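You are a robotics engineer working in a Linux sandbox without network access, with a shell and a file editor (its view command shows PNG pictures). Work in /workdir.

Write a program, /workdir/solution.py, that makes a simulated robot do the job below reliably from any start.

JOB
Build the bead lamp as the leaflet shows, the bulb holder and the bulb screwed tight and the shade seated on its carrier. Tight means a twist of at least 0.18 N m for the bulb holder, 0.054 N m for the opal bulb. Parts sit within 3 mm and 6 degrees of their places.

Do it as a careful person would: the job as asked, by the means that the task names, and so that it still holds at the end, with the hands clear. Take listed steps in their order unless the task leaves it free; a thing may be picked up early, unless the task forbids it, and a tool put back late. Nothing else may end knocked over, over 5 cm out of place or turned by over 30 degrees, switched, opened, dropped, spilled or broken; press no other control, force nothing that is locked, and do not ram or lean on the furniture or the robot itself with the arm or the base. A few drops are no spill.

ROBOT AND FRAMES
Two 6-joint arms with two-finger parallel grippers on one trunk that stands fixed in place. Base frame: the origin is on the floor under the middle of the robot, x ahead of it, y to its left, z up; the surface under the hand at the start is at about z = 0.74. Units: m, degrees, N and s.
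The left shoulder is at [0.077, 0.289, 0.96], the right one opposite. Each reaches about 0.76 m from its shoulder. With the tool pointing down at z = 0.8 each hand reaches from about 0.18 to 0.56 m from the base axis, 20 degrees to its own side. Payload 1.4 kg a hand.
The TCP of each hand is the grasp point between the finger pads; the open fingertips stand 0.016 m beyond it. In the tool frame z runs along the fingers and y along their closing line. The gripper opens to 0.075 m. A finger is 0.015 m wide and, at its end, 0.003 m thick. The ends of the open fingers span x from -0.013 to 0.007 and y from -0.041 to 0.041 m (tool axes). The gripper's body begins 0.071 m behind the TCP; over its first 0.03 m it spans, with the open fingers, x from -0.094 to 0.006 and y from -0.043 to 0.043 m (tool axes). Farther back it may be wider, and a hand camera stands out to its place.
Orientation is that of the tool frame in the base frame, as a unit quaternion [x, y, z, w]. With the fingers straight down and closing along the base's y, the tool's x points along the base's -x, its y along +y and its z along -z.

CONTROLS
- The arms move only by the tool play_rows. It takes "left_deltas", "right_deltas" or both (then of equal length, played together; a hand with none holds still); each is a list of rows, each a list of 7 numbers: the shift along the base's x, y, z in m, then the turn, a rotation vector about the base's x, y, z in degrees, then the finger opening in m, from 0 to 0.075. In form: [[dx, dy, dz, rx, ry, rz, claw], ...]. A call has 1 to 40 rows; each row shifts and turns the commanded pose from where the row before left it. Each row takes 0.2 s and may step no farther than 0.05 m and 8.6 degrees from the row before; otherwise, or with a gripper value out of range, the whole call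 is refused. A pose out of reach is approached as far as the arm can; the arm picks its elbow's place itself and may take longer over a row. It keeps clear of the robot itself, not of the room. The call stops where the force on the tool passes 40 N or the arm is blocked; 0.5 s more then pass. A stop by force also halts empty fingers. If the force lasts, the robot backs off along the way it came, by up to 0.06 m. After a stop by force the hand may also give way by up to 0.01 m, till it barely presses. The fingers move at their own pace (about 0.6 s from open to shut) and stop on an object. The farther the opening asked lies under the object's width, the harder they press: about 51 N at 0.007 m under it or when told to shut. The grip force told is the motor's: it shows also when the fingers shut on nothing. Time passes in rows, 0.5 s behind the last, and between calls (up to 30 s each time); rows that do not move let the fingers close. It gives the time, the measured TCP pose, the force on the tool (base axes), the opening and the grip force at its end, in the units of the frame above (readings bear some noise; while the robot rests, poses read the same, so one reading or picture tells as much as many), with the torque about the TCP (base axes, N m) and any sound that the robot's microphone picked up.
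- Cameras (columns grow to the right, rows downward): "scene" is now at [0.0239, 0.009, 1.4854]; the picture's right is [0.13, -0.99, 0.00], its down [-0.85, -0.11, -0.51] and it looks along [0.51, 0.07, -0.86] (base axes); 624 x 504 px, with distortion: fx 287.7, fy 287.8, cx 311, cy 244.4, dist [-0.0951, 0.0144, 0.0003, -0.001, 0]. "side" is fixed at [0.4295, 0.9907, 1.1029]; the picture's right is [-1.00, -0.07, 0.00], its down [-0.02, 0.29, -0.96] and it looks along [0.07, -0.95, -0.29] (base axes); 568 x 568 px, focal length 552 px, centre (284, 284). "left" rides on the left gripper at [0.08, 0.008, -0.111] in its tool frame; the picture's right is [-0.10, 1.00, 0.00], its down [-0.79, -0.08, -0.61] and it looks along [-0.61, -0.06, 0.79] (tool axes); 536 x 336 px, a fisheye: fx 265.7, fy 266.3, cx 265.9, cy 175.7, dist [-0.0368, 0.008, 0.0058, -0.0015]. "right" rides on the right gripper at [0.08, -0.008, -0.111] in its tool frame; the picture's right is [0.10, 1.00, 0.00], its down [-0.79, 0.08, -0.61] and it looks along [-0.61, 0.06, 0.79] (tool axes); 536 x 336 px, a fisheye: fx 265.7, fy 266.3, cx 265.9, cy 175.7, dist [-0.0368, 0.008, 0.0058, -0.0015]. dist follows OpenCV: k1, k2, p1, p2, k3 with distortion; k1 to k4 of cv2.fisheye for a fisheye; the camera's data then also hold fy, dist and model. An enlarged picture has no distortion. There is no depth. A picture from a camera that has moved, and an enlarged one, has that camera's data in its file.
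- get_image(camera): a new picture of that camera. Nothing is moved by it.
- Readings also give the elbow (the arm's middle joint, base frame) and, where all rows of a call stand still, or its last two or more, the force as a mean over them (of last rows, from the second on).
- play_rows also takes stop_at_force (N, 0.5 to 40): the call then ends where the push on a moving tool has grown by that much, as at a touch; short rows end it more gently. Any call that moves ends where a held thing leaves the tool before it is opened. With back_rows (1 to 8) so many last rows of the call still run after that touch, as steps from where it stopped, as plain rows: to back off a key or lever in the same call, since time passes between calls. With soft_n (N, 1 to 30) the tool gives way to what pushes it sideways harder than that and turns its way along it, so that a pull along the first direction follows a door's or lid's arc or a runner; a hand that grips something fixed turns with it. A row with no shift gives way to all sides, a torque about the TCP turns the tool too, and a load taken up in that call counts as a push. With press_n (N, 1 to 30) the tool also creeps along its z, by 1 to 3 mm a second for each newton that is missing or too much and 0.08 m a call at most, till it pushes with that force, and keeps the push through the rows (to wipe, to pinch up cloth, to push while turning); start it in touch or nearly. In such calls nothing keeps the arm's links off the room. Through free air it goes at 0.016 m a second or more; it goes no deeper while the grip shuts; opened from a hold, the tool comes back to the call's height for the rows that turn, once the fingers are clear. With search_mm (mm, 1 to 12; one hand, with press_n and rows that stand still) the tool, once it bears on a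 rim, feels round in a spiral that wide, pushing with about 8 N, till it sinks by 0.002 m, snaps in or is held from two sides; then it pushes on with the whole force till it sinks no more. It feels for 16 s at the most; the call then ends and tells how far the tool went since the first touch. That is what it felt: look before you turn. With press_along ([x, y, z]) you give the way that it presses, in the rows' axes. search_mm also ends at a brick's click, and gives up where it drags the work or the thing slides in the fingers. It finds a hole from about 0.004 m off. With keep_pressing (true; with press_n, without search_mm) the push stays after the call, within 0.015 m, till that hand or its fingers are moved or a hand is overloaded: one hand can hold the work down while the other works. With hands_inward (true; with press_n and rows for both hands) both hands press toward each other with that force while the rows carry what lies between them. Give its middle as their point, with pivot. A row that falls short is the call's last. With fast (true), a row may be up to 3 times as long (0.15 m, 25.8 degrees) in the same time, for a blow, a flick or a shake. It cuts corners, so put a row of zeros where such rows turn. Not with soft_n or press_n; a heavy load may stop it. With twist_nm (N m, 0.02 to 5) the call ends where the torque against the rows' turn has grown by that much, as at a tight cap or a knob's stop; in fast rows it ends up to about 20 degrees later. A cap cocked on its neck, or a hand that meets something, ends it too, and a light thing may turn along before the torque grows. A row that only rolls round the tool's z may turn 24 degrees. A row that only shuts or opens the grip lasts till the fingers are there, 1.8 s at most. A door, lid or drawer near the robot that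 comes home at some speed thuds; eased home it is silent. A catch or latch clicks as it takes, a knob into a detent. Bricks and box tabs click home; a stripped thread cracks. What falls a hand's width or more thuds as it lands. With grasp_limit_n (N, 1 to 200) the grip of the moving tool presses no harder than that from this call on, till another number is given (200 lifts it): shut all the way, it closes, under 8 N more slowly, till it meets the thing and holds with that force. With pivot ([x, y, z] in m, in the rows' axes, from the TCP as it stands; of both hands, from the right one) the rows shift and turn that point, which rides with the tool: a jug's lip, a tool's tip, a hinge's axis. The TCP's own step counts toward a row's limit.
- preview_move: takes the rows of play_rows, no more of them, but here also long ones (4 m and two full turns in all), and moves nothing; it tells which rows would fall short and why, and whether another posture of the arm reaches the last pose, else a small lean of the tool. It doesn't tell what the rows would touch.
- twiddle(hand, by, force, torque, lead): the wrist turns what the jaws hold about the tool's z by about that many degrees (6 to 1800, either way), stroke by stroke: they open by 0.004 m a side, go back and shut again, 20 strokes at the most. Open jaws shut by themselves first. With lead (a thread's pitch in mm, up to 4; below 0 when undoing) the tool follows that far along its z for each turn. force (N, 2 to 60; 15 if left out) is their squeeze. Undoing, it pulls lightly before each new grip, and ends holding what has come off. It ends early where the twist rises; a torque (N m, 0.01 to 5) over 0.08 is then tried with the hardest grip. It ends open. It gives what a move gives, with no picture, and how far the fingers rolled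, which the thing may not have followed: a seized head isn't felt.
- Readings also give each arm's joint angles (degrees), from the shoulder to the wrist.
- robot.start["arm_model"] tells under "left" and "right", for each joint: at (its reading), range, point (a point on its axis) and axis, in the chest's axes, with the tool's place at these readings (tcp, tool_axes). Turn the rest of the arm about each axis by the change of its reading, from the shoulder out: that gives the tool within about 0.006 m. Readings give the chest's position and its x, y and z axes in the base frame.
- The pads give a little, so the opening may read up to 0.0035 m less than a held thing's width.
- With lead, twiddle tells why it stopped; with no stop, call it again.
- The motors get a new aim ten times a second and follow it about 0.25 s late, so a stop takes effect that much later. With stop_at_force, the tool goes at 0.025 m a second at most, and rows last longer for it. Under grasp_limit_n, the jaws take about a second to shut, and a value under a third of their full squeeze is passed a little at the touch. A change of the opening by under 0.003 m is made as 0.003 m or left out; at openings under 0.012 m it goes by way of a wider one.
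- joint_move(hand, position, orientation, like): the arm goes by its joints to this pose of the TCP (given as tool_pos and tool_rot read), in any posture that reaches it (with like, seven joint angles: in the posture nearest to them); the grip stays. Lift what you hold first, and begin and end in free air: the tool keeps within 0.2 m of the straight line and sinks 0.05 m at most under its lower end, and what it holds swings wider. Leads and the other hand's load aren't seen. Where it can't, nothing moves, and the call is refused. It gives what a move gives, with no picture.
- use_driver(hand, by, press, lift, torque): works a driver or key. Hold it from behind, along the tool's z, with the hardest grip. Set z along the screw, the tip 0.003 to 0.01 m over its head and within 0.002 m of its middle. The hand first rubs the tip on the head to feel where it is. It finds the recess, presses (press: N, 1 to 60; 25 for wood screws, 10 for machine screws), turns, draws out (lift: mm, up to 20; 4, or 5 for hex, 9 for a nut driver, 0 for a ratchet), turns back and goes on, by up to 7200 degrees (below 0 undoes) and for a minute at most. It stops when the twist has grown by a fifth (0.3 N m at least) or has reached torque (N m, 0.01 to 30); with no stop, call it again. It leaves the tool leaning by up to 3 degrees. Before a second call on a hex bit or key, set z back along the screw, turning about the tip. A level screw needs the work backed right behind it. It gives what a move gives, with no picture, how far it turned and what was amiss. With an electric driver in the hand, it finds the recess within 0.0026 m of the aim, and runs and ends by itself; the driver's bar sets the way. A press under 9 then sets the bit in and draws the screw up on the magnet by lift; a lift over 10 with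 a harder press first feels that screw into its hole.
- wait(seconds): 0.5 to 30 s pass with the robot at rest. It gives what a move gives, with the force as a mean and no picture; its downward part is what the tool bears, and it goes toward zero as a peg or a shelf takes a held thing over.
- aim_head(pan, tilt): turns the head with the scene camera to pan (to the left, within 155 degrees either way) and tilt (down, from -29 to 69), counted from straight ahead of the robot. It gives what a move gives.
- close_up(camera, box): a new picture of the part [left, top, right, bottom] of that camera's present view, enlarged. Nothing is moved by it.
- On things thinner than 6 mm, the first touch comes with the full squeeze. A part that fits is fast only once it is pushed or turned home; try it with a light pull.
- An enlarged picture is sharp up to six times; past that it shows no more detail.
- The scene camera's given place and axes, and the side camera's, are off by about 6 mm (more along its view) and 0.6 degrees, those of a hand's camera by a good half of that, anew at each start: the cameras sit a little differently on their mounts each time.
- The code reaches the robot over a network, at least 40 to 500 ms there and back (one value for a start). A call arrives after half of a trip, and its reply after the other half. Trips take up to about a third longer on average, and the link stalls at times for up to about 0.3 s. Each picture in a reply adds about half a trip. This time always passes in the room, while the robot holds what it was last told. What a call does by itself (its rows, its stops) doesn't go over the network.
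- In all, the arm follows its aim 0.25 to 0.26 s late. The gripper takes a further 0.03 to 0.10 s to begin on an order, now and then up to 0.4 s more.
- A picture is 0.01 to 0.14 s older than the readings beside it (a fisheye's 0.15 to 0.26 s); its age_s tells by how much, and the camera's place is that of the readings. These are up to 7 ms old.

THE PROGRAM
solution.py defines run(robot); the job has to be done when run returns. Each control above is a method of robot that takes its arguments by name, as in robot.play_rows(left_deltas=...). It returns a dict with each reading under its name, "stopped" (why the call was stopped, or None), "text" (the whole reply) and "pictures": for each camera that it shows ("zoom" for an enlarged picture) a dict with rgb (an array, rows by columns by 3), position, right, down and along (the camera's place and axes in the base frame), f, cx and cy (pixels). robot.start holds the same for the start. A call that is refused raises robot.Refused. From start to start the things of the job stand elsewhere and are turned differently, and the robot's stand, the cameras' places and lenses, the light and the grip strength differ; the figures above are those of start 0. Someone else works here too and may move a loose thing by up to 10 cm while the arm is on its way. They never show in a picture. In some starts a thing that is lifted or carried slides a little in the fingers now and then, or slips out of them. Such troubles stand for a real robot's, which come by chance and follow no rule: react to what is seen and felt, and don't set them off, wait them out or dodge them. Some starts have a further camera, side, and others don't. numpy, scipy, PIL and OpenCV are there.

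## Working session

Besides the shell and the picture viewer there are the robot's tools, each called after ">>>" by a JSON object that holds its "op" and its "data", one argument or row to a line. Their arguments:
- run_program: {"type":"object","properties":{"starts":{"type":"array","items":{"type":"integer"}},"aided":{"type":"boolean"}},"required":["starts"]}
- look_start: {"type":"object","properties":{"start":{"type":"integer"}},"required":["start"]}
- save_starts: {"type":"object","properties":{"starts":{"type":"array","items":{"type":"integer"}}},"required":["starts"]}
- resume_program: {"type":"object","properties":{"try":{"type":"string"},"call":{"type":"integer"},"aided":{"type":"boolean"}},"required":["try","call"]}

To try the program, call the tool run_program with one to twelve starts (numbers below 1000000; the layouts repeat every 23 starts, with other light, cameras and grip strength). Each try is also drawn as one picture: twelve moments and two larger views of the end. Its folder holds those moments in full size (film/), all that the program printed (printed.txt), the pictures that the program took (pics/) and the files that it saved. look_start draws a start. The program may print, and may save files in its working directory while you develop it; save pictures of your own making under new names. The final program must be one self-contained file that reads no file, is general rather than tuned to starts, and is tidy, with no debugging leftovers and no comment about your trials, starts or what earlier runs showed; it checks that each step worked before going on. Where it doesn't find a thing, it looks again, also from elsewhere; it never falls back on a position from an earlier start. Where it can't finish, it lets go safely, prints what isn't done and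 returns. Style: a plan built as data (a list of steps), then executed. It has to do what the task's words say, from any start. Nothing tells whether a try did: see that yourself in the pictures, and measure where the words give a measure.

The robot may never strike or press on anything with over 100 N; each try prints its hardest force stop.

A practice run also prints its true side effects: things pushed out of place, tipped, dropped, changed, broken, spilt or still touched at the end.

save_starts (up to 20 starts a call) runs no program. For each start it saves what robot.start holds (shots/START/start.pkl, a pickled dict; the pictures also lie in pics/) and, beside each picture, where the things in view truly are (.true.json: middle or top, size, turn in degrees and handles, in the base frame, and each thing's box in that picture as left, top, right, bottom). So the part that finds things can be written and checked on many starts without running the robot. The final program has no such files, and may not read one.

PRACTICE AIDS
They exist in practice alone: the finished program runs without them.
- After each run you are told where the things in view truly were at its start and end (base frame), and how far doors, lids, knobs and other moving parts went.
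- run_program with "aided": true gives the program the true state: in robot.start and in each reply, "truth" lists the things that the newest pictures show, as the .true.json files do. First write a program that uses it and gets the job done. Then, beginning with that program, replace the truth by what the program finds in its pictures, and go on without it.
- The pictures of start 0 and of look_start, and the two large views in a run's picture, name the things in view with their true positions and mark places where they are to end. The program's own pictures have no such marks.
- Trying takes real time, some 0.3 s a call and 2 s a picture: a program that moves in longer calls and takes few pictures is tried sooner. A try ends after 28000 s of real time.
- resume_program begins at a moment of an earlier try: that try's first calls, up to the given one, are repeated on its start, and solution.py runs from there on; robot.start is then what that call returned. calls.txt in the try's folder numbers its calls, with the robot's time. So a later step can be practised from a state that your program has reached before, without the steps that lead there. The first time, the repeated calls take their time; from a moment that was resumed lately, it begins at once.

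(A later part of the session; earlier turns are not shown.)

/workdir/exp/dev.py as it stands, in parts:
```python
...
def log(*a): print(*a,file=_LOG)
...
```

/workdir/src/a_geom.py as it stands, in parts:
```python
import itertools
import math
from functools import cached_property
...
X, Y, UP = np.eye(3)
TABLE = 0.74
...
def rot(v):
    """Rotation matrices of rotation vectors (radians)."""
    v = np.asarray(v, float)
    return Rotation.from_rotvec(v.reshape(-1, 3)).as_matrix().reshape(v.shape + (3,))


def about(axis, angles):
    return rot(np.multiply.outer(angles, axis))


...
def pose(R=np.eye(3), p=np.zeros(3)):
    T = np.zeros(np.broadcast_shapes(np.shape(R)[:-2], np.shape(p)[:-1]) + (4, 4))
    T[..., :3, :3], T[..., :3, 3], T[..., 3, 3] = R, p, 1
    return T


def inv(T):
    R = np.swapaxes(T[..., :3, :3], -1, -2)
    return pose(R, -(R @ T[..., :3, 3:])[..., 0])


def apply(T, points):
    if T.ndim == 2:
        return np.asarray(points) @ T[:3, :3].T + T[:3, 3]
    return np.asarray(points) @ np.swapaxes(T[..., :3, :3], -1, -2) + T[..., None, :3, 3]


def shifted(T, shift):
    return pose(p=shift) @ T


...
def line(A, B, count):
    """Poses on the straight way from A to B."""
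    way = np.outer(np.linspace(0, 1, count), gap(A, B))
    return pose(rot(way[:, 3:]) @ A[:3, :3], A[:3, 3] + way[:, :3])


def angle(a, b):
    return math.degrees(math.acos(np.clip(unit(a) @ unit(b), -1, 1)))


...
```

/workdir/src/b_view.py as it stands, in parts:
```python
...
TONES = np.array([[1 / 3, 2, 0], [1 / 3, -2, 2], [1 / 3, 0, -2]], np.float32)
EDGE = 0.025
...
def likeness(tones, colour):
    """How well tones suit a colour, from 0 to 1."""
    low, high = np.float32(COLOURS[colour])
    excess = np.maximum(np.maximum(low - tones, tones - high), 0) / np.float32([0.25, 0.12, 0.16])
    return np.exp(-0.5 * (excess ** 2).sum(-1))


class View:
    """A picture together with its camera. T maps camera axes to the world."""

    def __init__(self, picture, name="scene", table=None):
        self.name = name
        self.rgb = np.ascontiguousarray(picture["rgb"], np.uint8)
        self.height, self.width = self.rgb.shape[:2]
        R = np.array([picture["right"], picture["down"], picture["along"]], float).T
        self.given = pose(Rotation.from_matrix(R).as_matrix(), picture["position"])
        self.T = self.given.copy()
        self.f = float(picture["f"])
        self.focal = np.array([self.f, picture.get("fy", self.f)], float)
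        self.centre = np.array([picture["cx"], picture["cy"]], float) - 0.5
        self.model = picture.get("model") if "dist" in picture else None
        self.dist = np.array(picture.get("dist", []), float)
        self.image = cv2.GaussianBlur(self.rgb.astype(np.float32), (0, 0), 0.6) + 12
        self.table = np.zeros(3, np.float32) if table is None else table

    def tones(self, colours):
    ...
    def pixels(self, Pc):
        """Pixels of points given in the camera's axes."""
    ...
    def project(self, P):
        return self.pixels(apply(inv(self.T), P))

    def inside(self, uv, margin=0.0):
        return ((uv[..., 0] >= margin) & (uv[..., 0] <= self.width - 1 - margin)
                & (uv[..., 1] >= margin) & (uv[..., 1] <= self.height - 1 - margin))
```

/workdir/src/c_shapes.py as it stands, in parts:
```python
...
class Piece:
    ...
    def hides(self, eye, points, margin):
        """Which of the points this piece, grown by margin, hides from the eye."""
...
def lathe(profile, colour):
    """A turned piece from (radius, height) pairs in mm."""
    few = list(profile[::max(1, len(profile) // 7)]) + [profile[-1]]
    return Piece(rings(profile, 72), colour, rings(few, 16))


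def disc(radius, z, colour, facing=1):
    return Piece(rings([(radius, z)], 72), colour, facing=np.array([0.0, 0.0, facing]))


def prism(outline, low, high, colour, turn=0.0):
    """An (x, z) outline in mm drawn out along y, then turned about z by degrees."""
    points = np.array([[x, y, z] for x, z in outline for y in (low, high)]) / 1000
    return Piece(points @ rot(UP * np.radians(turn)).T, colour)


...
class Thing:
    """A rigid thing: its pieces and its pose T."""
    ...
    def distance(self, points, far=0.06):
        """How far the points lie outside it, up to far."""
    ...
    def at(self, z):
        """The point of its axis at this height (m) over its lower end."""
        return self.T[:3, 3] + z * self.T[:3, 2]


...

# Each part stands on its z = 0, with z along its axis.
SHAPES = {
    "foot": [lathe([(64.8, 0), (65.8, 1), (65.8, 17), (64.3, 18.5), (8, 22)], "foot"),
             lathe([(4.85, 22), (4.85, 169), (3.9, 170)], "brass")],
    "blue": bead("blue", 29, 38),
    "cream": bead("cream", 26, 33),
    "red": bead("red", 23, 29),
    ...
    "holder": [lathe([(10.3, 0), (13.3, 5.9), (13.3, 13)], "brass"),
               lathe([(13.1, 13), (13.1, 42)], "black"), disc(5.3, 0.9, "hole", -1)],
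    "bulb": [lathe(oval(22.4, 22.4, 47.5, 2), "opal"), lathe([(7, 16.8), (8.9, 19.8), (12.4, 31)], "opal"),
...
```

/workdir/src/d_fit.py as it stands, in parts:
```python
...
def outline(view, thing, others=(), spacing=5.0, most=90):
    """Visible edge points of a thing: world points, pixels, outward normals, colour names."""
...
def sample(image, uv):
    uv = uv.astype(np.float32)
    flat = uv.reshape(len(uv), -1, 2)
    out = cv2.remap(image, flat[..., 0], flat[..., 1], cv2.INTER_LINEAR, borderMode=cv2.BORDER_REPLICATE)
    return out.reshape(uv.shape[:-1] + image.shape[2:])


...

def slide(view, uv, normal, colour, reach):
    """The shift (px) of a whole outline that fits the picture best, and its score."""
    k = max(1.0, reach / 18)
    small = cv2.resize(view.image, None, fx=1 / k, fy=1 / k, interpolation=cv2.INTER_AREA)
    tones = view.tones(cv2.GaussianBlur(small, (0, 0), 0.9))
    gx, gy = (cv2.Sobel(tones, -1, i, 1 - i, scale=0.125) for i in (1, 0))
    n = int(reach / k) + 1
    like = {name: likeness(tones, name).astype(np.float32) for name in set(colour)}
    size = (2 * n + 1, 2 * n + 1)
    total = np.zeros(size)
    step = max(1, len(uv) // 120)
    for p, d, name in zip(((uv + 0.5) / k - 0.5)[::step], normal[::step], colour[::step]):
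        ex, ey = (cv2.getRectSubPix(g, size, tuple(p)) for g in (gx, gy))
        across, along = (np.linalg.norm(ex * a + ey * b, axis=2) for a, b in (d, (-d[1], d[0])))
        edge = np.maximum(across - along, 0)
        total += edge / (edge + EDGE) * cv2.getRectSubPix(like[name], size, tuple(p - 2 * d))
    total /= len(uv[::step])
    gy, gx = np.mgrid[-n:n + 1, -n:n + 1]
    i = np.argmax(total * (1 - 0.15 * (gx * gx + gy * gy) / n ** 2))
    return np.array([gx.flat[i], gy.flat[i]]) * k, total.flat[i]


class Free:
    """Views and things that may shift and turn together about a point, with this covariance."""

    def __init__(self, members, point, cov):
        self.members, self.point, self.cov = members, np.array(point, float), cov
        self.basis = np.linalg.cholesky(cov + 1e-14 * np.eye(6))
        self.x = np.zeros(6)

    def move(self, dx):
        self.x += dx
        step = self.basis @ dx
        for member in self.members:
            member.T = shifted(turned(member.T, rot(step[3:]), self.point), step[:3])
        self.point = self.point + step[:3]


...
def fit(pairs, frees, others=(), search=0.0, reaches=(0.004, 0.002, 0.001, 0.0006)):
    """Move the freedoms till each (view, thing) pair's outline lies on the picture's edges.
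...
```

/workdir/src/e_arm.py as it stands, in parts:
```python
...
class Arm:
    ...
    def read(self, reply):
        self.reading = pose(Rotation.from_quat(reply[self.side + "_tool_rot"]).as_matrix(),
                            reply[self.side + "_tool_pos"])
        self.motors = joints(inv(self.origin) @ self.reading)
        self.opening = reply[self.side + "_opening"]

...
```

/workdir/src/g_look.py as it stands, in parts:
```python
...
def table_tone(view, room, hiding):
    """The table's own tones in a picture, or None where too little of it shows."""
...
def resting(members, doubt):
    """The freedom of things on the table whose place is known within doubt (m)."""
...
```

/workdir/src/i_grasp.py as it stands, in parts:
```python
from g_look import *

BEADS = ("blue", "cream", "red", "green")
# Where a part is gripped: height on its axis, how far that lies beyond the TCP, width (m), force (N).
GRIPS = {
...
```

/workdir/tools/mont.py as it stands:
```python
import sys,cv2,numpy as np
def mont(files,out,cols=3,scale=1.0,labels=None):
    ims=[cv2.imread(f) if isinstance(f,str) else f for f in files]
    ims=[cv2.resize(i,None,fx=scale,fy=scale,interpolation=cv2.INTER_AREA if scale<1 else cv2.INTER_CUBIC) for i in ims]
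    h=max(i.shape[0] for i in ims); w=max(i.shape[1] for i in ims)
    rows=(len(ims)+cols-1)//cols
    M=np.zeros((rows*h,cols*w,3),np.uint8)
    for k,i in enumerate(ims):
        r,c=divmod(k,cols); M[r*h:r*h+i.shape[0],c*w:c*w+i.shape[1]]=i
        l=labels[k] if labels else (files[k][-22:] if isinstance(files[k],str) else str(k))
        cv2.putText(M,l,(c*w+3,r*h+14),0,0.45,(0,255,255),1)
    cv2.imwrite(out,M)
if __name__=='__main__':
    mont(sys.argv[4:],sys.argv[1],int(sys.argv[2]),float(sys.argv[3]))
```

>>> {"op": "resume_program", "data": {
  "try": "010_start6",
  "call": 143,
  "aided": true
}}

```text
start 6: the program ran to its end; ended at 300 s after 29 calls; force stops 0; side effects: none; picture: runs/013_start6/film.png
truly, at the start (base frame, m): weighted lamp foot middle [0.45, 0.12, 0.825], turned -90.0 degrees; blue lamp bead middle [0.288, 0.27, 0.759], turned 71.0 degrees; cream lamp bead middle [0.404, 0.233, 0.756], turned -7.0 degrees; red lamp bead middle [0.564, 0.26, 0.754], turned -97.0 degrees; green lamp bead middle [0.327, 0.068, 0.752], turned -104.0 degrees; brass shade carrier middle [0.4, 0.512, 0.748], turned -142.0 degrees; coiled rope shade middle [0.562, -0.247, 0.806], turned 131.0 degrees; bulb holder middle [0.582, 0.069, 0.753], turned -178.0 degrees; opal bulb middle [0.556, -0.062, 0.757], turned 22.0 degrees; drilled bulb block middle [0.47, -0.03, 0.751], turned -90.0 degrees
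truly, at the end (base frame, m): weighted lamp foot middle [0.334, -0.108, 0.825], turned -106.0 degrees; blue lamp bead middle [0.334, -0.108, 0.781], turned 73.0 degrees; cream lamp bead middle [0.334, -0.108, 0.816], turned -57.0 degrees; red lamp bead middle [0.334, -0.108, 0.847], turned -149.0 degrees; green lamp bead middle [0.334, -0.108, 0.874], turned -119.0 degrees; brass shade carrier middle [0.334, -0.108, 0.894], turned 163.0 degrees; coiled rope shade middle [0.562, -0.247, 0.806], turned 131.0 degrees; bulb holder middle [0.582, 0.069, 0.753], turned -178.0 degrees; opal bulb middle [0.556, -0.062, 0.757], turned 22.0 degrees; drilled bulb block middle [0.47, -0.03, 0.751], turned -90.0 degrees
```

```bash
cd /workdir; cat $(ls -d runs/* | tail -1)/log.txt | cut -c1-330
```

```text
pick carrier left lean 29.999999999999996 cost 1.0286974017041493
  #144 t=248.1 play_rows l rows=23  [0.3631, 0.5111, 0.8145] F [3.4, 3.1, -0.6] M [0.03, 0.08, 0.09] open 0.0747 0.1  
look1 left {'carrier': 0.93, 'block': 0.94, 'shade': 0.81, 'bulb': 0.14, 'holder': 0.08} hand [ 0.17  0.38 -0.76] [ 0.01 -0.   -0.02] moved {'carrier': [-1.2, 2.4, 0.0]} cpu 0.4
  #146 t=250.8 play_rows l rows=6  [0.3807, 0.5069, 0.7806] F [-3.9, -1.5, 0.3] M [-0.07, -0.01, -0.04] open 0.0538 0.1  
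look2 left {'carrier': 0.94, 'block': 1.0, 'shade': 0.89, 'bulb': 0.14, 'holder': 0.08} hand [ 0.2   0.17 -0.69] [-0.05  0.02  0.06] moved {'carrier': [-1.2, 0.0, 0.1]} cpu 0.2
  #148 t=253.4 play_rows l rows=6  [0.3935, 0.5049, 0.7552] F [-3.3, -2.0, 2.3] M [-0.07, 0.01, -0.07] open 0.0538 0.1  
miss [ 1.74  1.79 -0.87  0.22 -0.29 -0.15]
  #149 t=254.5 play_rows l rows=2  [0.3954, 0.5066, 0.7553] F [-1.3, 0.1, 0.4] M [-0.07, 0.03, 0.01] open 0.0538 0.0  
miss [-0.1   0.12 -1.08 -0.27  0.09  0.36]
  #150 t=256.7 play_rows l rows=1 {'grasp_limit_n': 30} [0.3957, 0.5068, 0.7554] F [-2.3, -0.7, 0.8] M [-0.07, -0.07, 0.0] open 0.0247 27.9  
  #151 t=258.8 play_rows l rows=7  [0.3915, 0.5033, 0.7917] F [0.5, 1.4, -3.8] M [-0.06, -0.02, -0.01] open 0.0247 27.4  
lifted [-3.94 -2.9  36.02 -0.49  1.   -0.02]
look3 left {'carrier': 0.95, 'block': 0.82, 'shade': 0.87, 'bulb': 0.29, 'holder': 0.09} hand [0.34 0.36 0.17] [ 0.05 -0.07  0.01] moved {} cpu 0.7
SAVED cpick 153
place cost 0.3255706824325232
  #154 t=265.5 play_rows l rows=22  [0.332, -0.0954, 0.9568] F [-3.3, 6.8, -3.1] M [-0.08, -0.01, -0.07] open 0.0247 27.4  
  #155 t=266.4 play_rows l rows=1  [0.3319, -0.0955, 0.9569] F [-2.4, 5.6, -2.7] M [-0.05, -0.01, -0.05] open 0.0247 27.8  
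look4 left {'carrier': 0.95, 'block': 0.98, 'blue': 0.48, 'shade': 0.96, 'red': 0.76, 'foot': 0.94, 'bulb': 0.67, 'cream': 0.97, 'green': 0.78} hand [0.45 1.69 0.15] [0.13 0.25 0.35] moved {'foot': [1.2, 1.4, -0.0], 'blue': [1.2, 1.4, -0.0], 'cream': [1.2, 1.4, -0.0], 'red': [1.2, 1.4, -0.0], 'green': [1.2, 1.4, -0.0], 'carrier'
  #158 t=269.8 play_rows l rows=6  [0.3369, -0.0948, 0.9378] F [0.1, -1.2, 0.8] M [0.04, 0.08, 0.03] open 0.0247 27.7  
look5 left {'carrier': 0.95, 'block': 0.97, 'blue': 0.44, 'shade': 0.96, 'red': 0.78, 'foot': 0.9, 'bulb': 0.62, 'cream': 0.96, 'green': 0.73} hand [ 0.36  0.37 -0.12] [ 0.05 -0.    0.07] moved {} cpu 0.3
align [ 0.7   0.48 -7.14 -0.15  0.11  0.  ]
  #161 t=272.4 play_rows l rows=4  [0.3367, -0.0952, 0.9307] F [0.2, -0.3, 1.6] M [0.09, 0.04, 0.05] open 0.0247 27.8  
align [ 0.65  0.65 -0.08  0.    0.14  0.08]
  #162 t=273.6 play_rows l rows=2  [0.3371, -0.0946, 0.9305] F [0.0, -1.2, 1.4] M [0.05, 0.03, 0.06] open 0.0247 27.4  
align [ 0.22  0.08  0.15 -0.35  0.47  0.96]
SAVED chover 162
  #163 t=274.7 play_rows l rows=2  [0.3406, -0.0925, 0.9299] F [0.6, -2.0, 0.8] M [-0.02, 0.05, -0.07] open 0.0247 27.2  
  #164 t=275.9 play_rows l rows=2  [0.3393, -0.0932, 0.929] F [-1.8, 2.1, -0.4] M [0.04, -0.03, -0.01] open 0.0247 27.6  
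align [-0.11  0.11 -0.38 -0.39  0.59 -1.97]
  #165 t=293.6 play_rows l rows=3 {'press_n': 4, 'search_mm': 6, 'press_along': [0, 0, -1]} [0.3323, -0.0927, 0.9163] F [2.6, -1.8, 0.7] M [0.01, -0.01, 0.01] open 0.0247 27.4  the left tool went since the first touch: [-0.0073, 0.0037, -0.0088]
t: 293.6
left_tool_pos: [0.3323, -0.0927, 0.9163]
left_tool_rot: [0.453, 0.84, -0.139, 0.264]
left_force: [2.6, -1.8, 0.7]
left_mean force: [0.86, -0.89, 6.19]
left_moment: [0.01, -0.01, 0.01]
left_opening: 0.0247
left_gripper_force: 27.4
left_joint angles: [55.2, 25.2, 0.0, 92.3, 27.8, 89.5, -1.3]
left_elbow: [0.1361, 0.1909, 1.1991]
right_tool_pos: [0.1903, -0.4052, 1.0131]
right_tool_rot: [0.36, 0.932, 0.009, 0.023]
right_force: [0.0, -0.1, -0.4]
right_mean force: [0.05, 0.06, 0.12]
right_moment: [-0.01, 0.01, 0.01]
right_opening: 0.0397
right_gripper_force: 0.0
right_joint angles: [-41.1, -14.6, 0.0, 109.4, 83.1, 88.1, 1.3]
right_elbow: [0.025, -0.2689, 1.215]
left joints allow a turn about the tool's z of: [120.0, -120.0]
the left tool went since the first touch: [-0.0073, 0.0037, -0.0088]
chest position: [0.0001, -0.0, 0.9601]
chest axes: [[1.0, 0.0, -0.0001], [0.0, 1.0, 0.0001], [0.0001, -0.0001, 1.0]]
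head pan, tilt: [5.0, 59.9]
after [  4.29  -0.3  -16.59   5.49   5.43  -0.  ]
look6 left {'carrier': 0.91, 'block': 1.0, 'shade': 0.97, 'red': 0.82, 'foot': 0.57, 'bulb': 0.61, 'cream': 0.63, 'green': 0.3} hand [1.58 0.8  0.85] [-0.18  0.09  0.52] moved {'foot': [-1.7, -0.6, -0.0], 'blue': [-1.7, -0.6, -0.0], 'cream': [-1.7, -0.6, -0.0], 'red': [-1.7, -0.6, -0.0], 'green': [-1.7, -0.6, -0.0], 'carrier': [
after [  1.34  -2.33 -17.49   2.2    3.43  -0.  ]
  #168 t=296.2 play_rows l rows=1  [0.3217, -0.0768, 0.907] F [1.4, -2.2, 1.0] M [-0.02, -0.13, 0.04] open 0.0498 0.0  
  #169 t=298.2 play_rows l rows=6  [0.2954, -0.0392, 0.9208] F [2.6, -3.1, -0.2] M [-0.03, -0.1, 0.03] open 0.0498 0.1  
look7 left {'carrier': 0.36, 'block': 1.0, 'blue': 0.81, 'shade': 1.0, 'red': 0.61, 'foot': 0.98, 'holder': 0.0, 'bulb': 0.57, 'cream': 0.81, 'green': 0.7} hand [-0.43  0.32  0.22] [ 0.13 -0.04 -0.08] moved {'foot': [1.4, 0.2, -0.0], 'blue': [1.4, 0.2, -0.0], 'cream': [1.4, 0.2, -0.0], 'red': [1.4, 0.2, -0.0], 'green': [1.4, 0.2
SAVED carrier 171
```

```bash
cd /workdir && rm -f view/a.png && python3 tools/mont.py view/a.png 2 0.8 runs/013_start6/look00{3,5,6,7}.jpg; tail -12 runs/013_start6/calls.txt | cut -c1-200
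```

```text
161 272.4 s play_rows
162 273.6 s play_rows
163 274.7 s play_rows
164 275.9 s play_rows
165 293.6 s play_rows
166 293.8 s get_image
167 294.4 s close_up
168 296.2 s play_rows
169 298.2 s play_rows
170 298.4 s get_image
171 298.8 s close_up
172 299.6 s get_image
```

View /workdir/view/a.png

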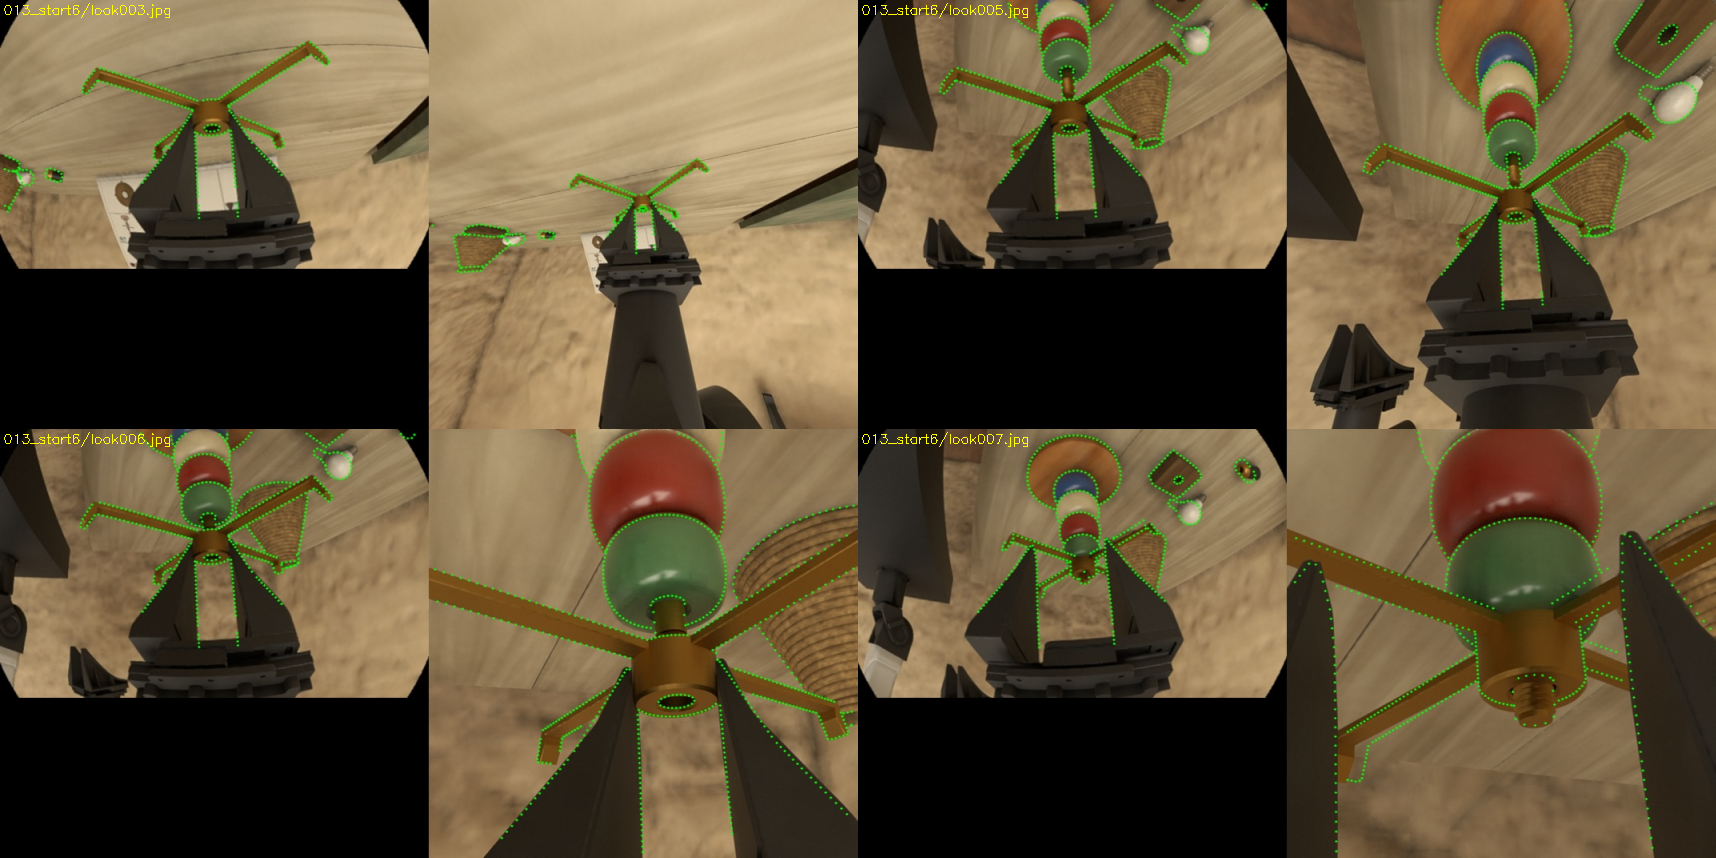

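```bash
cd /workdir
cat > tools/mos.py <<'E'
import sys;sys.path.insert(0,'/workdir/tools')
from common import *
from h_scene import *
HH=dict(foot=85,blue=19,cream=16.5,red=14.5,green=12,carrier=8,shade=66,holder=21,bulb=35,block=11)
def mosaics(): return sorted(os.path.dirname(p) for p in glob.glob('/workdir/runs/*/mosaic.pkl'))
def load(d):
    cam,tr=pickle.load(open(d+'/mosaic.pkl','rb'));cam['rgb']=cv2.imread(d+'/mosaic.png')[:,:,::-1]
    return View(cam),tr
def true_thing(n,t):
    R=rot(UP*np.radians(t['yaw']))@rot([0,np.radians(t['tilt']),0])
    return Thing(n,SHAPES[n],pose(R,np.array(t['centre'])-R[:,2]*HH[n]/1000))
E
cat > /tmp/t2.py <<'E'
import sys;sys.path.insert(0,'/workdir/tools')
from mos import *
ims=[]
for d in mosaics():
    v,tr=load(d)
    x,y=np.meshgrid(np.arange(.3,.6,.01),np.arange(-.45,.6,.01));P=np.c_[x.ravel(),y.ravel(),np.full(x.size,TABLE)]
    t=np.log(sample(v.image,v.project(P)))@TONES;v.table=np.median(t,0).astype(np.float32)
    print(d[-7:],v.table.round(2),np.percentile(t-v.table,[10,90],axis=0).round(2).tolist(),len(tr))
    # rectified
    x,y=np.meshgrid(np.arange(.95,.12,-.002),np.arange(.75,-.65,-.002),indexing='ij');P=np.stack([x,y,np.full(x.shape,TABLE)],-1)
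    uv=v.project(P).astype(np.float32);im=cv2.remap(v.rgb,uv[...,0],uv[...,1],cv2.INTER_LINEAR)
    ims.append(im[:,:,::-1])
cv2.imwrite('/workdir/view/a.png',np.vstack([np.hstack(ims[i:i+3]) for i in range(0,12,3)]))
E
rm -f view/a.png; python3 /tmp/t2.py
```

```text
start23 [4.89 0.26 0.53] [[-0.34, -0.03, -0.05], [0.11, 0.26, 0.34]] 10
start24 [5.01 0.27 0.53] [[-0.38, -0.03, -0.06], [0.13, 0.28, 0.38]] 10
start25 [5.   0.24 0.5 ] [[-0.38, -0.03, -0.06], [0.15, 0.27, 0.39]] 10
start26 [4.94 0.33 0.57] [[-0.36, -0.04, -0.05], [0.12, 0.27, 0.39]] 10
start27 [5.   0.28 0.54] [[-0.35, -0.02, -0.05], [0.13, 0.24, 0.33]] 10
start28 [4.9  0.25 0.5 ] [[-0.36, -0.04, -0.05], [0.15, 0.27, 0.39]] 10
start29 [4.84 0.3  0.57] [[-0.35, -0.04, -0.05], [0.16, 0.27, 0.36]] 10
start30 [4.82 0.13 0.49] [[-0.4, -0.03, -0.05], [0.17, 0.26, 0.31]] 9
start31 [5.01 0.19 0.47] [[-0.37, -0.03, -0.06], [0.14, 0.28, 0.4]] 10
start32 [4.93 0.18 0.52] [[-0.36, -0.03, -0.06], [0.18, 0.28, 0.4]] 10
start33 [4.87 0.29 0.57] [[-0.34, -0.04, -0.05], [0.15, 0.25, 0.38]] 10
start34 [4.93 0.32 0.57] [[-0.39, -0.03, -0.05], [0.15, 0.29, 0.39]] 10
```

View /workdir/view/a.png

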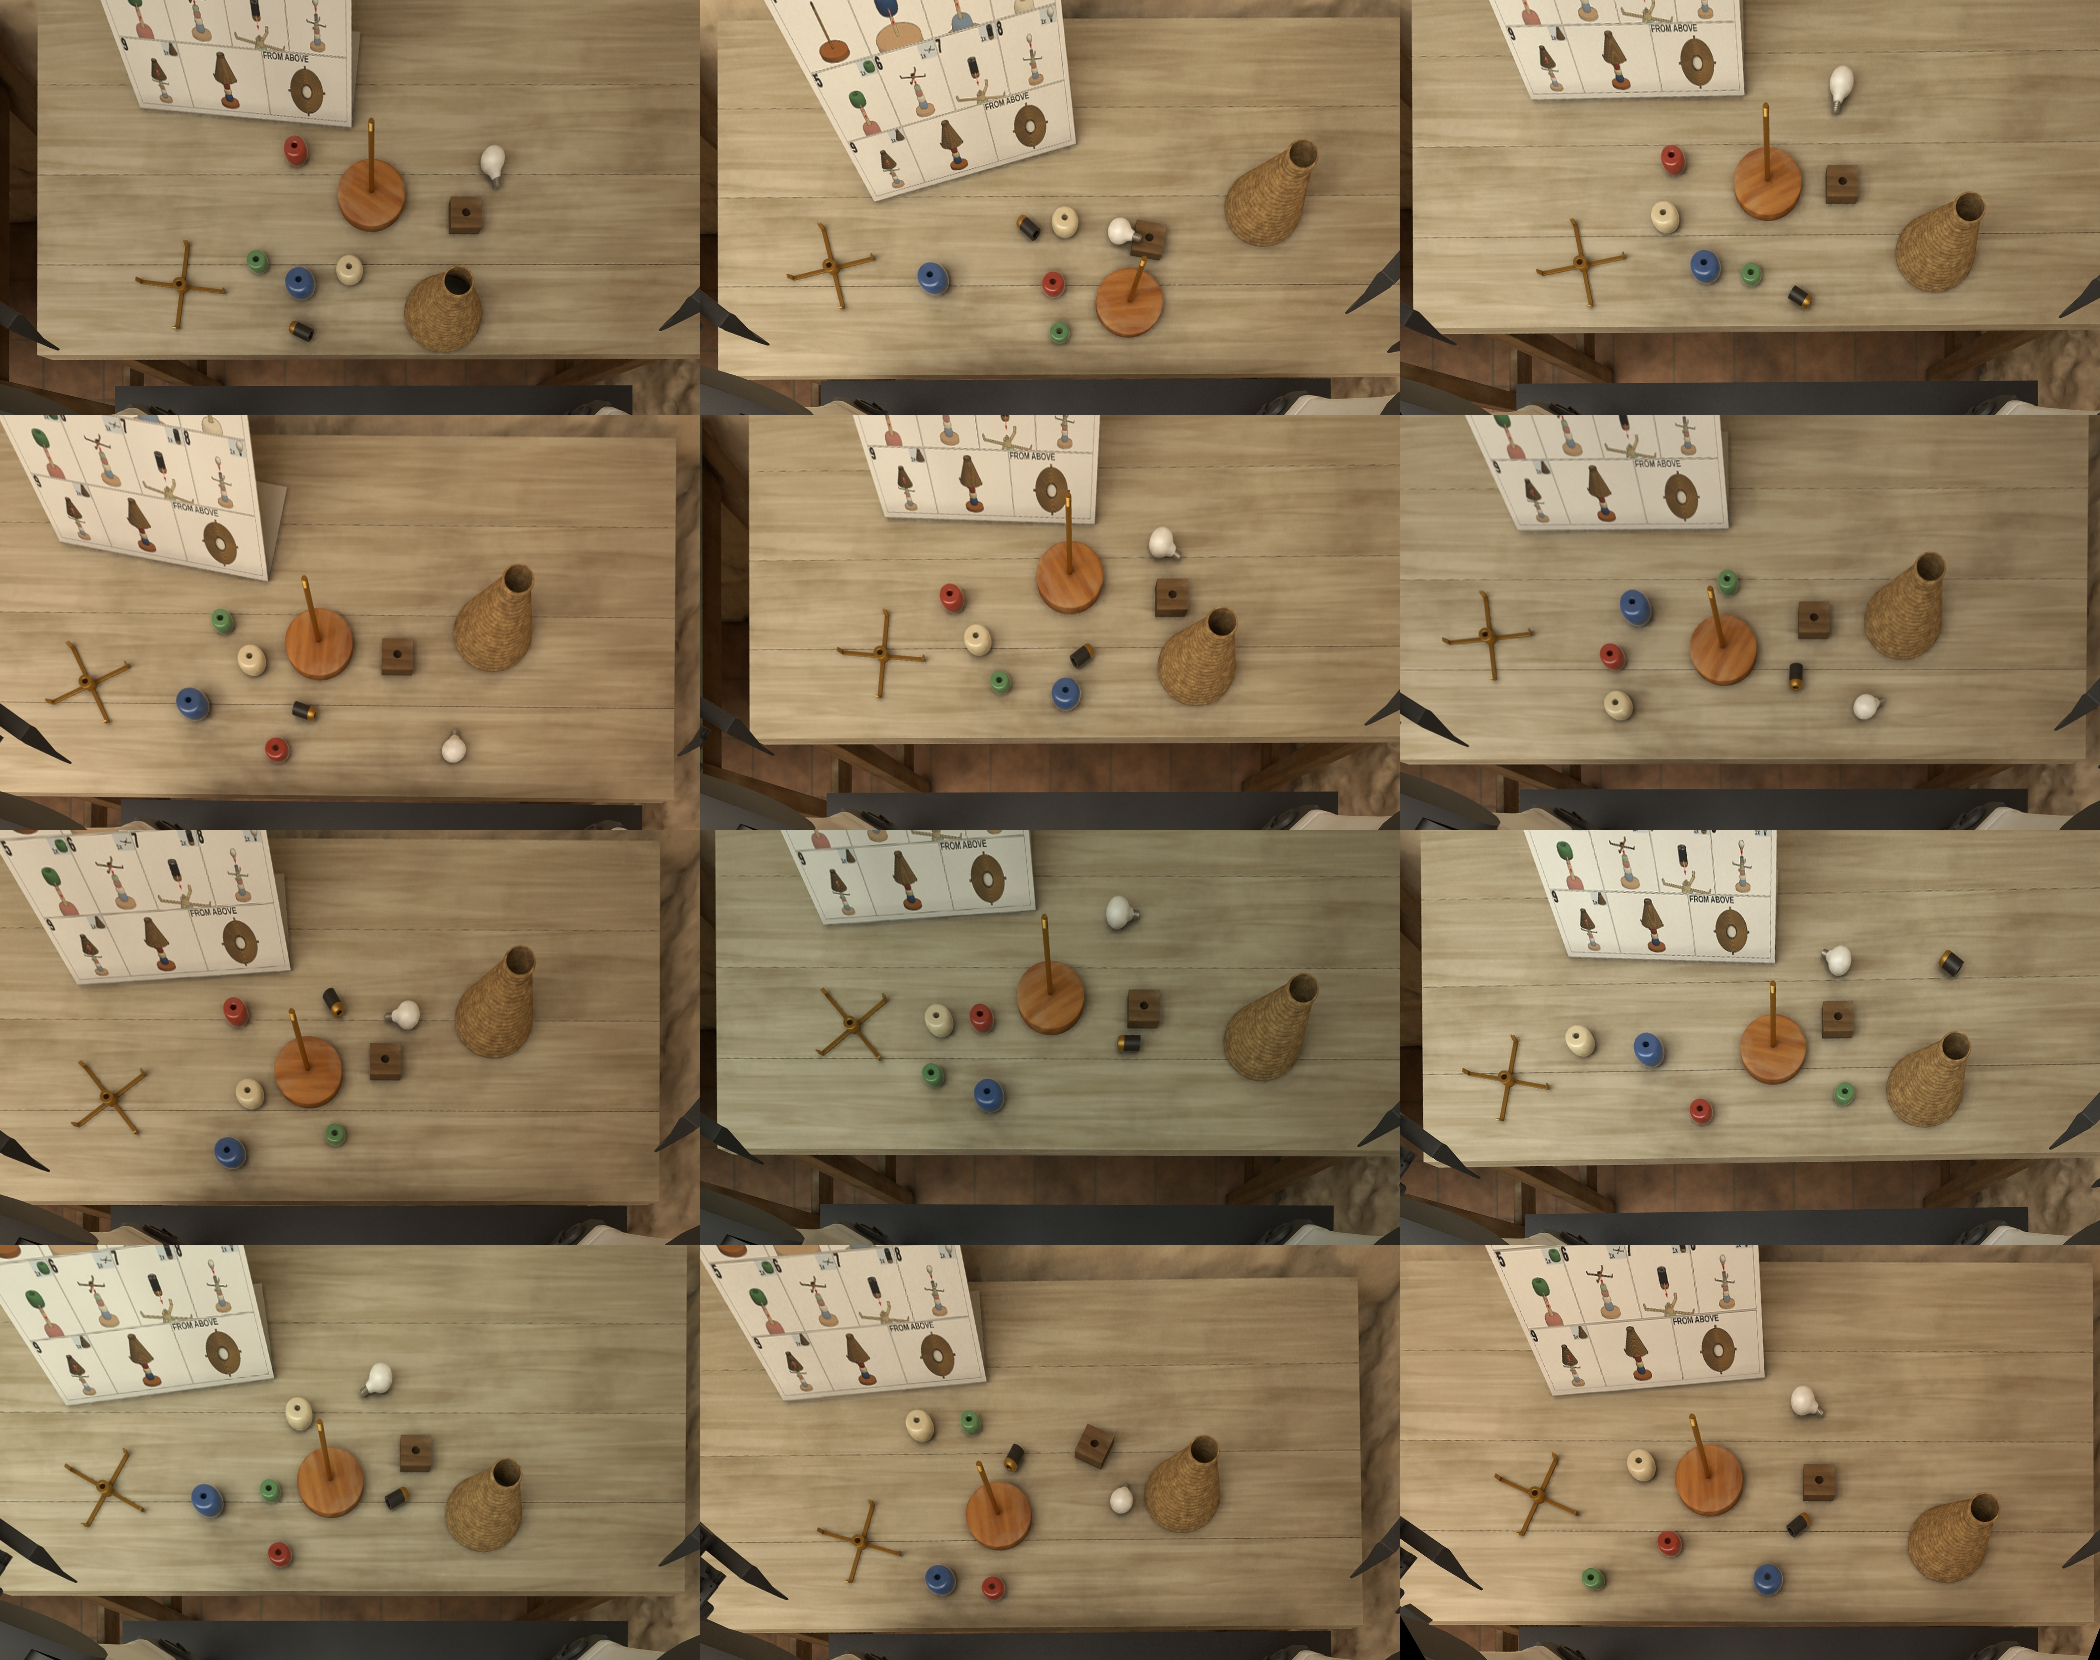

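```bash
cd /workdir && python3 - <<'E'
s=open('src/a_geom.py').read()
s=s.replace("import itertools\n","import copy\nimport itertools\n")
open('src/a_geom.py','w').write(s)

s=open('src/b_view.py').read()
s+='''
    def cut(self, points, margin):
        """The part of this view that shows the points."""
        uv, size = self.project(points), np.array([self.width, self.height])
        low = np.clip(uv.min(0) - margin, 0, size - 16).astype(int)
        high = np.clip(uv.max(0) + margin, low + 16, size).astype(int)
        part = copy.copy(self)
        part.image = self.image[low[1]:high[1], low[0]:high[0]]
        part.centre, (part.width, part.height), part.maps = self.centre - low, high - low, {}
        return part

    def map(self, shrink, kind):
        """The shrunk picture's "tones", their slopes "x" and "y", or their likeness to a colour."""
        if (shrink, kind) not in self.maps:
            if kind == "tones":
                small = cv2.resize(self.image, None, fx=1 / shrink, fy=1 / shrink, interpolation=cv2.INTER_AREA)
                result = self.tones(cv2.GaussianBlur(small, (0, 0), 0.9))
            elif kind in ("x", "y"):
                result = cv2.Sobel(self.map(shrink, "tones"), -1, kind == "x", kind == "y", scale=0.125)
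            else:
                result = likeness(self.map(shrink, "tones"), kind).astype(np.float32)
            self.maps[shrink, kind] = result
        return self.maps[shrink, kind]
'''
s=s.replace("        self.table = np.zeros(3, np.float32) if table is None else table\n","        self.table, self.maps = np.zeros(3, np.float32), {}\n").replace('name="scene", table=None','name="scene"')
s=s.replace("        self.given = pose(Rotation.from_matrix(R).as_matrix(), picture[\"position\"])\n        self.T = self.given.copy()\n","        self.T = pose(Rotation.from_matrix(R).as_matrix(), picture[\"position\"])\n")
open('src/b_view.py','w').write(s)

s=open('src/d_fit.py').read()
a=s.index("def slide(");b=s.index("class Free:")
s=s[:a]+'''def slide(view, uv, normal, colour, reach):
    """The shift (px) of a whole outline that fits the picture best, and its score."""
    k = 1.5 ** max(0, math.ceil(math.log(reach / 20, 1.5)))
    n = int(reach / k) + 1
    size = (2 * n + 1, 2 * n + 1)
    total = np.zeros(size)
    step = max(1, len(uv) // 120)
    for p, d, name in zip(((uv + 0.5) / k - 0.5)[::step], normal[::step], colour[::step]):
        ex, ey = (cv2.getRectSubPix(view.map(k, kind), size, tuple(p)) for kind in "xy")
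        across, along = (np.linalg.norm(ex * a + ey * b, axis=2) for a, b in (d, (-d[1], d[0])))
        edge = np.maximum(across - along, 0)
        total += edge / (edge + EDGE) * cv2.getRectSubPix(view.map(k, name), size, tuple(p - 2 * d))
    total /= len(uv[::step])
    gy, gx = np.mgrid[-n:n + 1, -n:n + 1]
    i = np.argmax(total * (1 - 0.15 * (gx * gx + gy * gy) / n ** 2))
    return np.array([gx.flat[i], gy.flat[i]]) * k, total.flat[i]


'''+s[b:]
open('src/d_fit.py','w').write(s)

s=open('src/c_shapes.py').read()
s=s.replace('''lathe([(13.1, 13), (13.1, 42)], "black"), disc(5.3, 0.9, "hole", -1)]''','''lathe([(13.1, 13), (13.1, 42)], "black"), disc(5.3, 0.9, "hole", -1)]''')
open('src/c_shapes.py','w').write(s)
E
cat > /tmp/scene_tail.py <<'E'


GRID = np.stack(np.meshgrid(np.arange(0.12, 0.96, 0.002), np.arange(-0.6, 0.76, 0.002), indexing="ij"), -1)
# How a thing is spotted: a colour, the height on its axis and the radius (m) of a patch
# of that colour, and the tilts (degrees) at which the thing can rest on the table.
PATCHES = {
    "foot": ("foot", 0.0185, 0.06, [0]),
    "shade": ("rope", 0.03, 0.06, [0, 111.3]),
    "blue": ("blue", 0.019, 0.027, [0, 90]),
    "red": ("red", 0.0145, 0.021, [0, 90]),
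    "green": ("green", 0.012, 0.018, [0, 90]),
    "block": ("walnut", 0.016, 0.028, [0]),
    "bulb": ("opal", 0.0475, 0.02, [71, 102]),
    "cream": ("cream", 0.0165, 0.024, [0, 90]),
    "holder": ("black", 0.0275, 0.012, [90, 0, 180]),
    "carrier": ("brass", 0.008, 0.013, [0]),
}


def top_view(view, height):
    """The tones that a view shows on a level plane so far over the table, and where it shows any."""
    P = apply(inv(view.T), np.dstack([GRID, np.full(GRID.shape[:2], TABLE + height)]))
    uv = view.pixels(P)
    return view.tones(sample(view.image, uv)), view.inside(uv, 2) & (P[..., 2] > 0.04)


def find_front(view):
    """The x of the table's front edge."""
    tones, _ = top_view(view, 0.0)
    wood = (np.abs(tones) < [0.6, 0.1, 0.12]).all(2)[:, np.abs(GRID[0, :, 1] - 0.05) < 0.4].mean(1)
    steps = np.cumsum(np.where(GRID[:, 0, 0] < 0.4, wood - 0.4, 0))
    return GRID[steps.argmin(), 0, 0] + 0.012


def find_leaflet(view):
    """The room that the standing leaflet takes up, as a thing."""
    tones, _ = top_view(view, 0.0)
    paper = (ndimage.uniform_filter(tones[..., 1] + tones[..., 2], 3) < -0.2) & (tones[..., 0] > -0.2)
    paper = ndimage.uniform_filter(paper.astype(float), 5) > 0.4
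    paper = ndimage.binary_opening(ndimage.binary_fill_holes(paper & (GRID[..., 0] > 0.35)), np.ones((9, 9)))
    labels, count = ndimage.label(paper)
    sizes = ndimage.sum(paper, labels, range(1, count + 1))
    if count == 0 or sizes.max() < 3000:
        return []
    points = GRID[labels == 1 + sizes.argmax()]
    ways = about(UP, np.radians(np.arange(-40, 41)))[:, :2, :2]
    depths = np.einsum("pi,wi->wp", points, ways[:, :, 0])
    way = ways[np.argmin(np.percentile(depths, 12, axis=1) - np.percentile(depths, 1, axis=1))]
    local = points @ way
    front = np.percentile(local[:, 0], 1) - 0.008
    low, high = np.percentile(local[local[:, 0] < front + 0.035, 1], [0.5, 99.5])
    piece = prism([(0, 0), (180, 0), (90, 280), (40, 280)], 1000 * low - 10, 1000 * high + 10, None)
    R = np.eye(3)
    R[:2, :2] = way
    return [Thing("leaflet", [piece], pose(R, R[:, 0] * front + TABLE * UP))]


def rests(name, tilt, step=15):
    """Poses of a thing that rests at a tilt with its patch over the origin, one for each heading."""
    R = about(Y, math.radians(tilt))
    lowest = min((piece.points @ R[2]).min() for piece in SHAPES[name])
    T = pose(R, [-R[0, 2] * PATCHES[name][1], 0, TABLE - lowest])
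    if name in ("carrier", "block"):
        return pose(about(UP, np.radians(np.arange(0, 90, 6)))) @ T
    span = 1 if tilt % 180 == 0 else 180 if name in BEADS else 360
    return pose(about(UP, np.radians(np.arange(0, span, step)))) @ T


def patches(room, view, name, count=5):
    """The likeliest places (x, y) of a thing's patch of colour."""
    colour, _, radius, tilts = PATCHES[name]
    tones, shown = top_view(view, apply(rests(name, tilts[0])[0], PATCHES[name][1] * UP)[2] - TABLE)
    reach = int(radius / 0.002 * 1.7)
    apart = np.hypot(*np.mgrid[-reach:reach + 1, -reach:reach + 1]) * 0.002 / radius
    inner, outer = (np.float32(part / part.sum()) for part in (apart < 0.9, (apart > 1.25) & (apart < 1.7)))
    contrast = cv2.filter2D(tones, -1, inner - outer)
    contrast = contrast[..., 0].clip(0) if colour in ("cream", "opal") else np.linalg.norm(contrast, axis=2)
    score = cv2.filter2D(likeness(tones, colour), -1, inner) * contrast / (contrast + 0.3)
    score *= shown & (GRID[..., 0] > room.front) & (GRID[..., 0] < 0.86)
    peaks = np.flatnonzero((score == ndimage.maximum_filter(score, reach)) & (score > 0.08))
    places = GRID.reshape(-1, 2)[peaks[np.argsort(-score.flat[peaks])]]
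    points = np.c_[places, np.full(len(places), TABLE + 0.02)]
    for thing in room.fixtures[1:]:
        points = points[~thing.pieces[0].hides(apply(inv(thing.T), view.T[:3, 3]), apply(inv(thing.T), points), 0.0)]
    for thing in room.things.values():
        if thing.name != name and len(points):
            points = points[thing.distance(points) > 0.0]
    return points[:count] * [1, 1, 0]


def recognise(view, thing, poses, others, search):
    """Try a thing on the table at these poses and leave it where it fits the view best. Gives the share met."""
    view = view.cut(apply(poses, thing.dots).reshape(-1, 3), 1.5 * search * view.f / 0.3 + 12)
    scores = []
    for thing.T in poses:
        P, uv, normal, colour = outline(view, thing, others)
        reach = search * view.f / np.linalg.norm(thing.centre - view.T[:3, 3])
        scores.append((slide(view, uv, normal, colour, reach)[1] - 0.25) * len(P) if len(P) >= 12 else -np.inf)
    results = []
    for i in np.argsort(scores)[:-4:-1]:
        thing.T = poses[i]
        share, count = fit([(view, thing)], [resting([thing], search)], others, search, (0.004, 0.002, 0.0015))[0]
        results.append(((share - 0.5) * count if count else -np.inf, share, thing.T))
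    _, share, thing.T = max(results, key=lambda result: result[0])
    return share


def find(room, view, name, hiding=()):
    """Search a view for a thing that stands or lies on the table. Gives it, or None."""
    thing, best, best_share = Thing(name, SHAPES[name]), None, 0.55
    others = [t for t in room.things.values() if t.name != name] + room.fixtures + list(hiding)
    poses = np.vstack([rests(name, tilt) for tilt in PATCHES[name][3]])
    for place in patches(room, view, name):
        share = recognise(view, thing, shifted(poses, place), others, 0.008 + 0.3 * PATCHES[name][2])
        if share > best_share:
            best, best_share = Thing(name, thing.pieces, thing.T), share
        if share > 0.8:
            break
    return best, best_share
E
cat /tmp/scene_tail.py >> src/h_scene.py
python3 - <<'E'
s=open('/workdir/src/i_grasp.py').read()
s=s.replace('BEADS = ("blue", "cream", "red", "green")\n','').replace("from g_look import *","from h_scene import *")
open('/workdir/src/i_grasp.py','w').write(s)
s=open('/workdir/src/c_shapes.py').read()
s=s.replace("# Each part stands on","BEADS = (\"blue\", \"cream\", \"red\", \"green\")\n# Each part stands on")
open('/workdir/src/c_shapes.py','w').write(s)
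E
cat > tools/tsurvey.py <<'E'
import sys;sys.path.insert(0,'/workdir/tools')
from mos import *
import time
class R: pass
ims=[]
for d in mosaics()[int(sys.argv[1]):int(sys.argv[2])]:
    v,tr=load(d);t0=time.time()
    room=R();room.front=0.3;room.things={};room.fixtures=[Thing("platform", [prism([(-200, 600), (165, 600), (165, 895), (-200, 895)], -420, 420, None)])]
    v.table=table_tone(v,room,[])
    room.front=find_front(v);room.fixtures+=find_leaflet(v)
    out=[]
    for n in PATCHES:
        t,s=find(room,v,n)
        if t is None: out.append(n+' NONE');continue
        room.things[n]=t
        e=(t.at(HH[n]/1000)-tr[n]['centre'])*1e3 if n in tr else np.zeros(3)
        out.append('%s %.2f %d(%.0f,%.0f)'%(n[:3],s,round(angle(t.axis,UP)),e[0],e[1]))
    print(d[-7:],'%.3f'%room.front,'%.1fs'%(time.time()-t0),' '.join(out))
    im=v.rgb[:,:,::-1].copy()
    for t in room.things.values():
        for p in outline(v,t,list(room.things.values()))[1]: cv2.circle(im,(int(p[0]+.5),int(p[1]+.5)),1,(0,255,0),-1)
    for t in room.fixtures[1:]:
        uv=v.project(apply(t.T,t.pieces[0].points)).astype(int)
        for a in uv:
            for b in uv: cv2.line(im,tuple(a.tolist()),tuple(b.tolist()),(255,0,255),1)
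    uv=v.project([[room.front,-.4,TABLE],[room.front,.6,TABLE]]).astype(int);cv2.line(im,tuple(uv[0].tolist()),tuple(uv[1].tolist()),(255,0,0),1)
    ims.append(cv2.resize(im[60:760,350:1450],None,fx=.65,fy=.65,interpolation=cv2.INTER_AREA))
while len(ims)%3: ims.append(ims[0]*0)
cv2.imwrite('/workdir/view/a.png',np.vstack([np.hstack(ims[i:i+3]) for i in range(0,len(ims),3)]))
E
rm -f view/a.png; timeout 500 python3 tools/tsurvey.py 0 12
```

```text
Traceback (most recent call last):
  File "/workdir/tools/tsurvey.py", line 13, in <module>
    t,s=find(room,v,n)
        ~~~~^^^^^^^^^^
  File "/workdir/src/h_scene.py", line 145, in find
    share = recognise(view, thing, shifted(poses, place), others, 0.008 + 0.3 * PATCHES[name][2])
  File "/workdir/src/h_scene.py", line 129, in recognise
    scores.append((slide(view, uv, normal, colour, reach)[1] - 0.25) * len(P) if len(P) >= 12 else -np.inf)
                   ~~~~~^^^^^^^^^^^^^^^^^^^^^^^^^^^^^^^^^
  File "/workdir/src/d_fit.py", line 90, in slide
    ex, ey = (cv2.getRectSubPix(view.map(k, kind), size, tuple(p)) for kind in "xy")
    ^^^^^^
  File "/workdir/src/d_fit.py", line 90, in <genexpr>
    ex, ey = (cv2.getRectSubPix(view.map(k, kind), size, tuple(p)) for kind in "xy")
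                                ~~~~~~~~^^^^^^^^^
  File "/workdir/src/b_view.py", line 93, in map
    result = cv2.Sobel(self.map(shrink, "tones"), -1, kind == "x", kind == "y", scale=0.125)
cv2.error: OpenCV(4.12.0) :-1: error: (-5:Bad argument) in function 'Sobel'
> Overload resolution failed:
>  - Argument 'dx' must be integer, not bool
>  - Argument 'dx' must be integer, not bool
```

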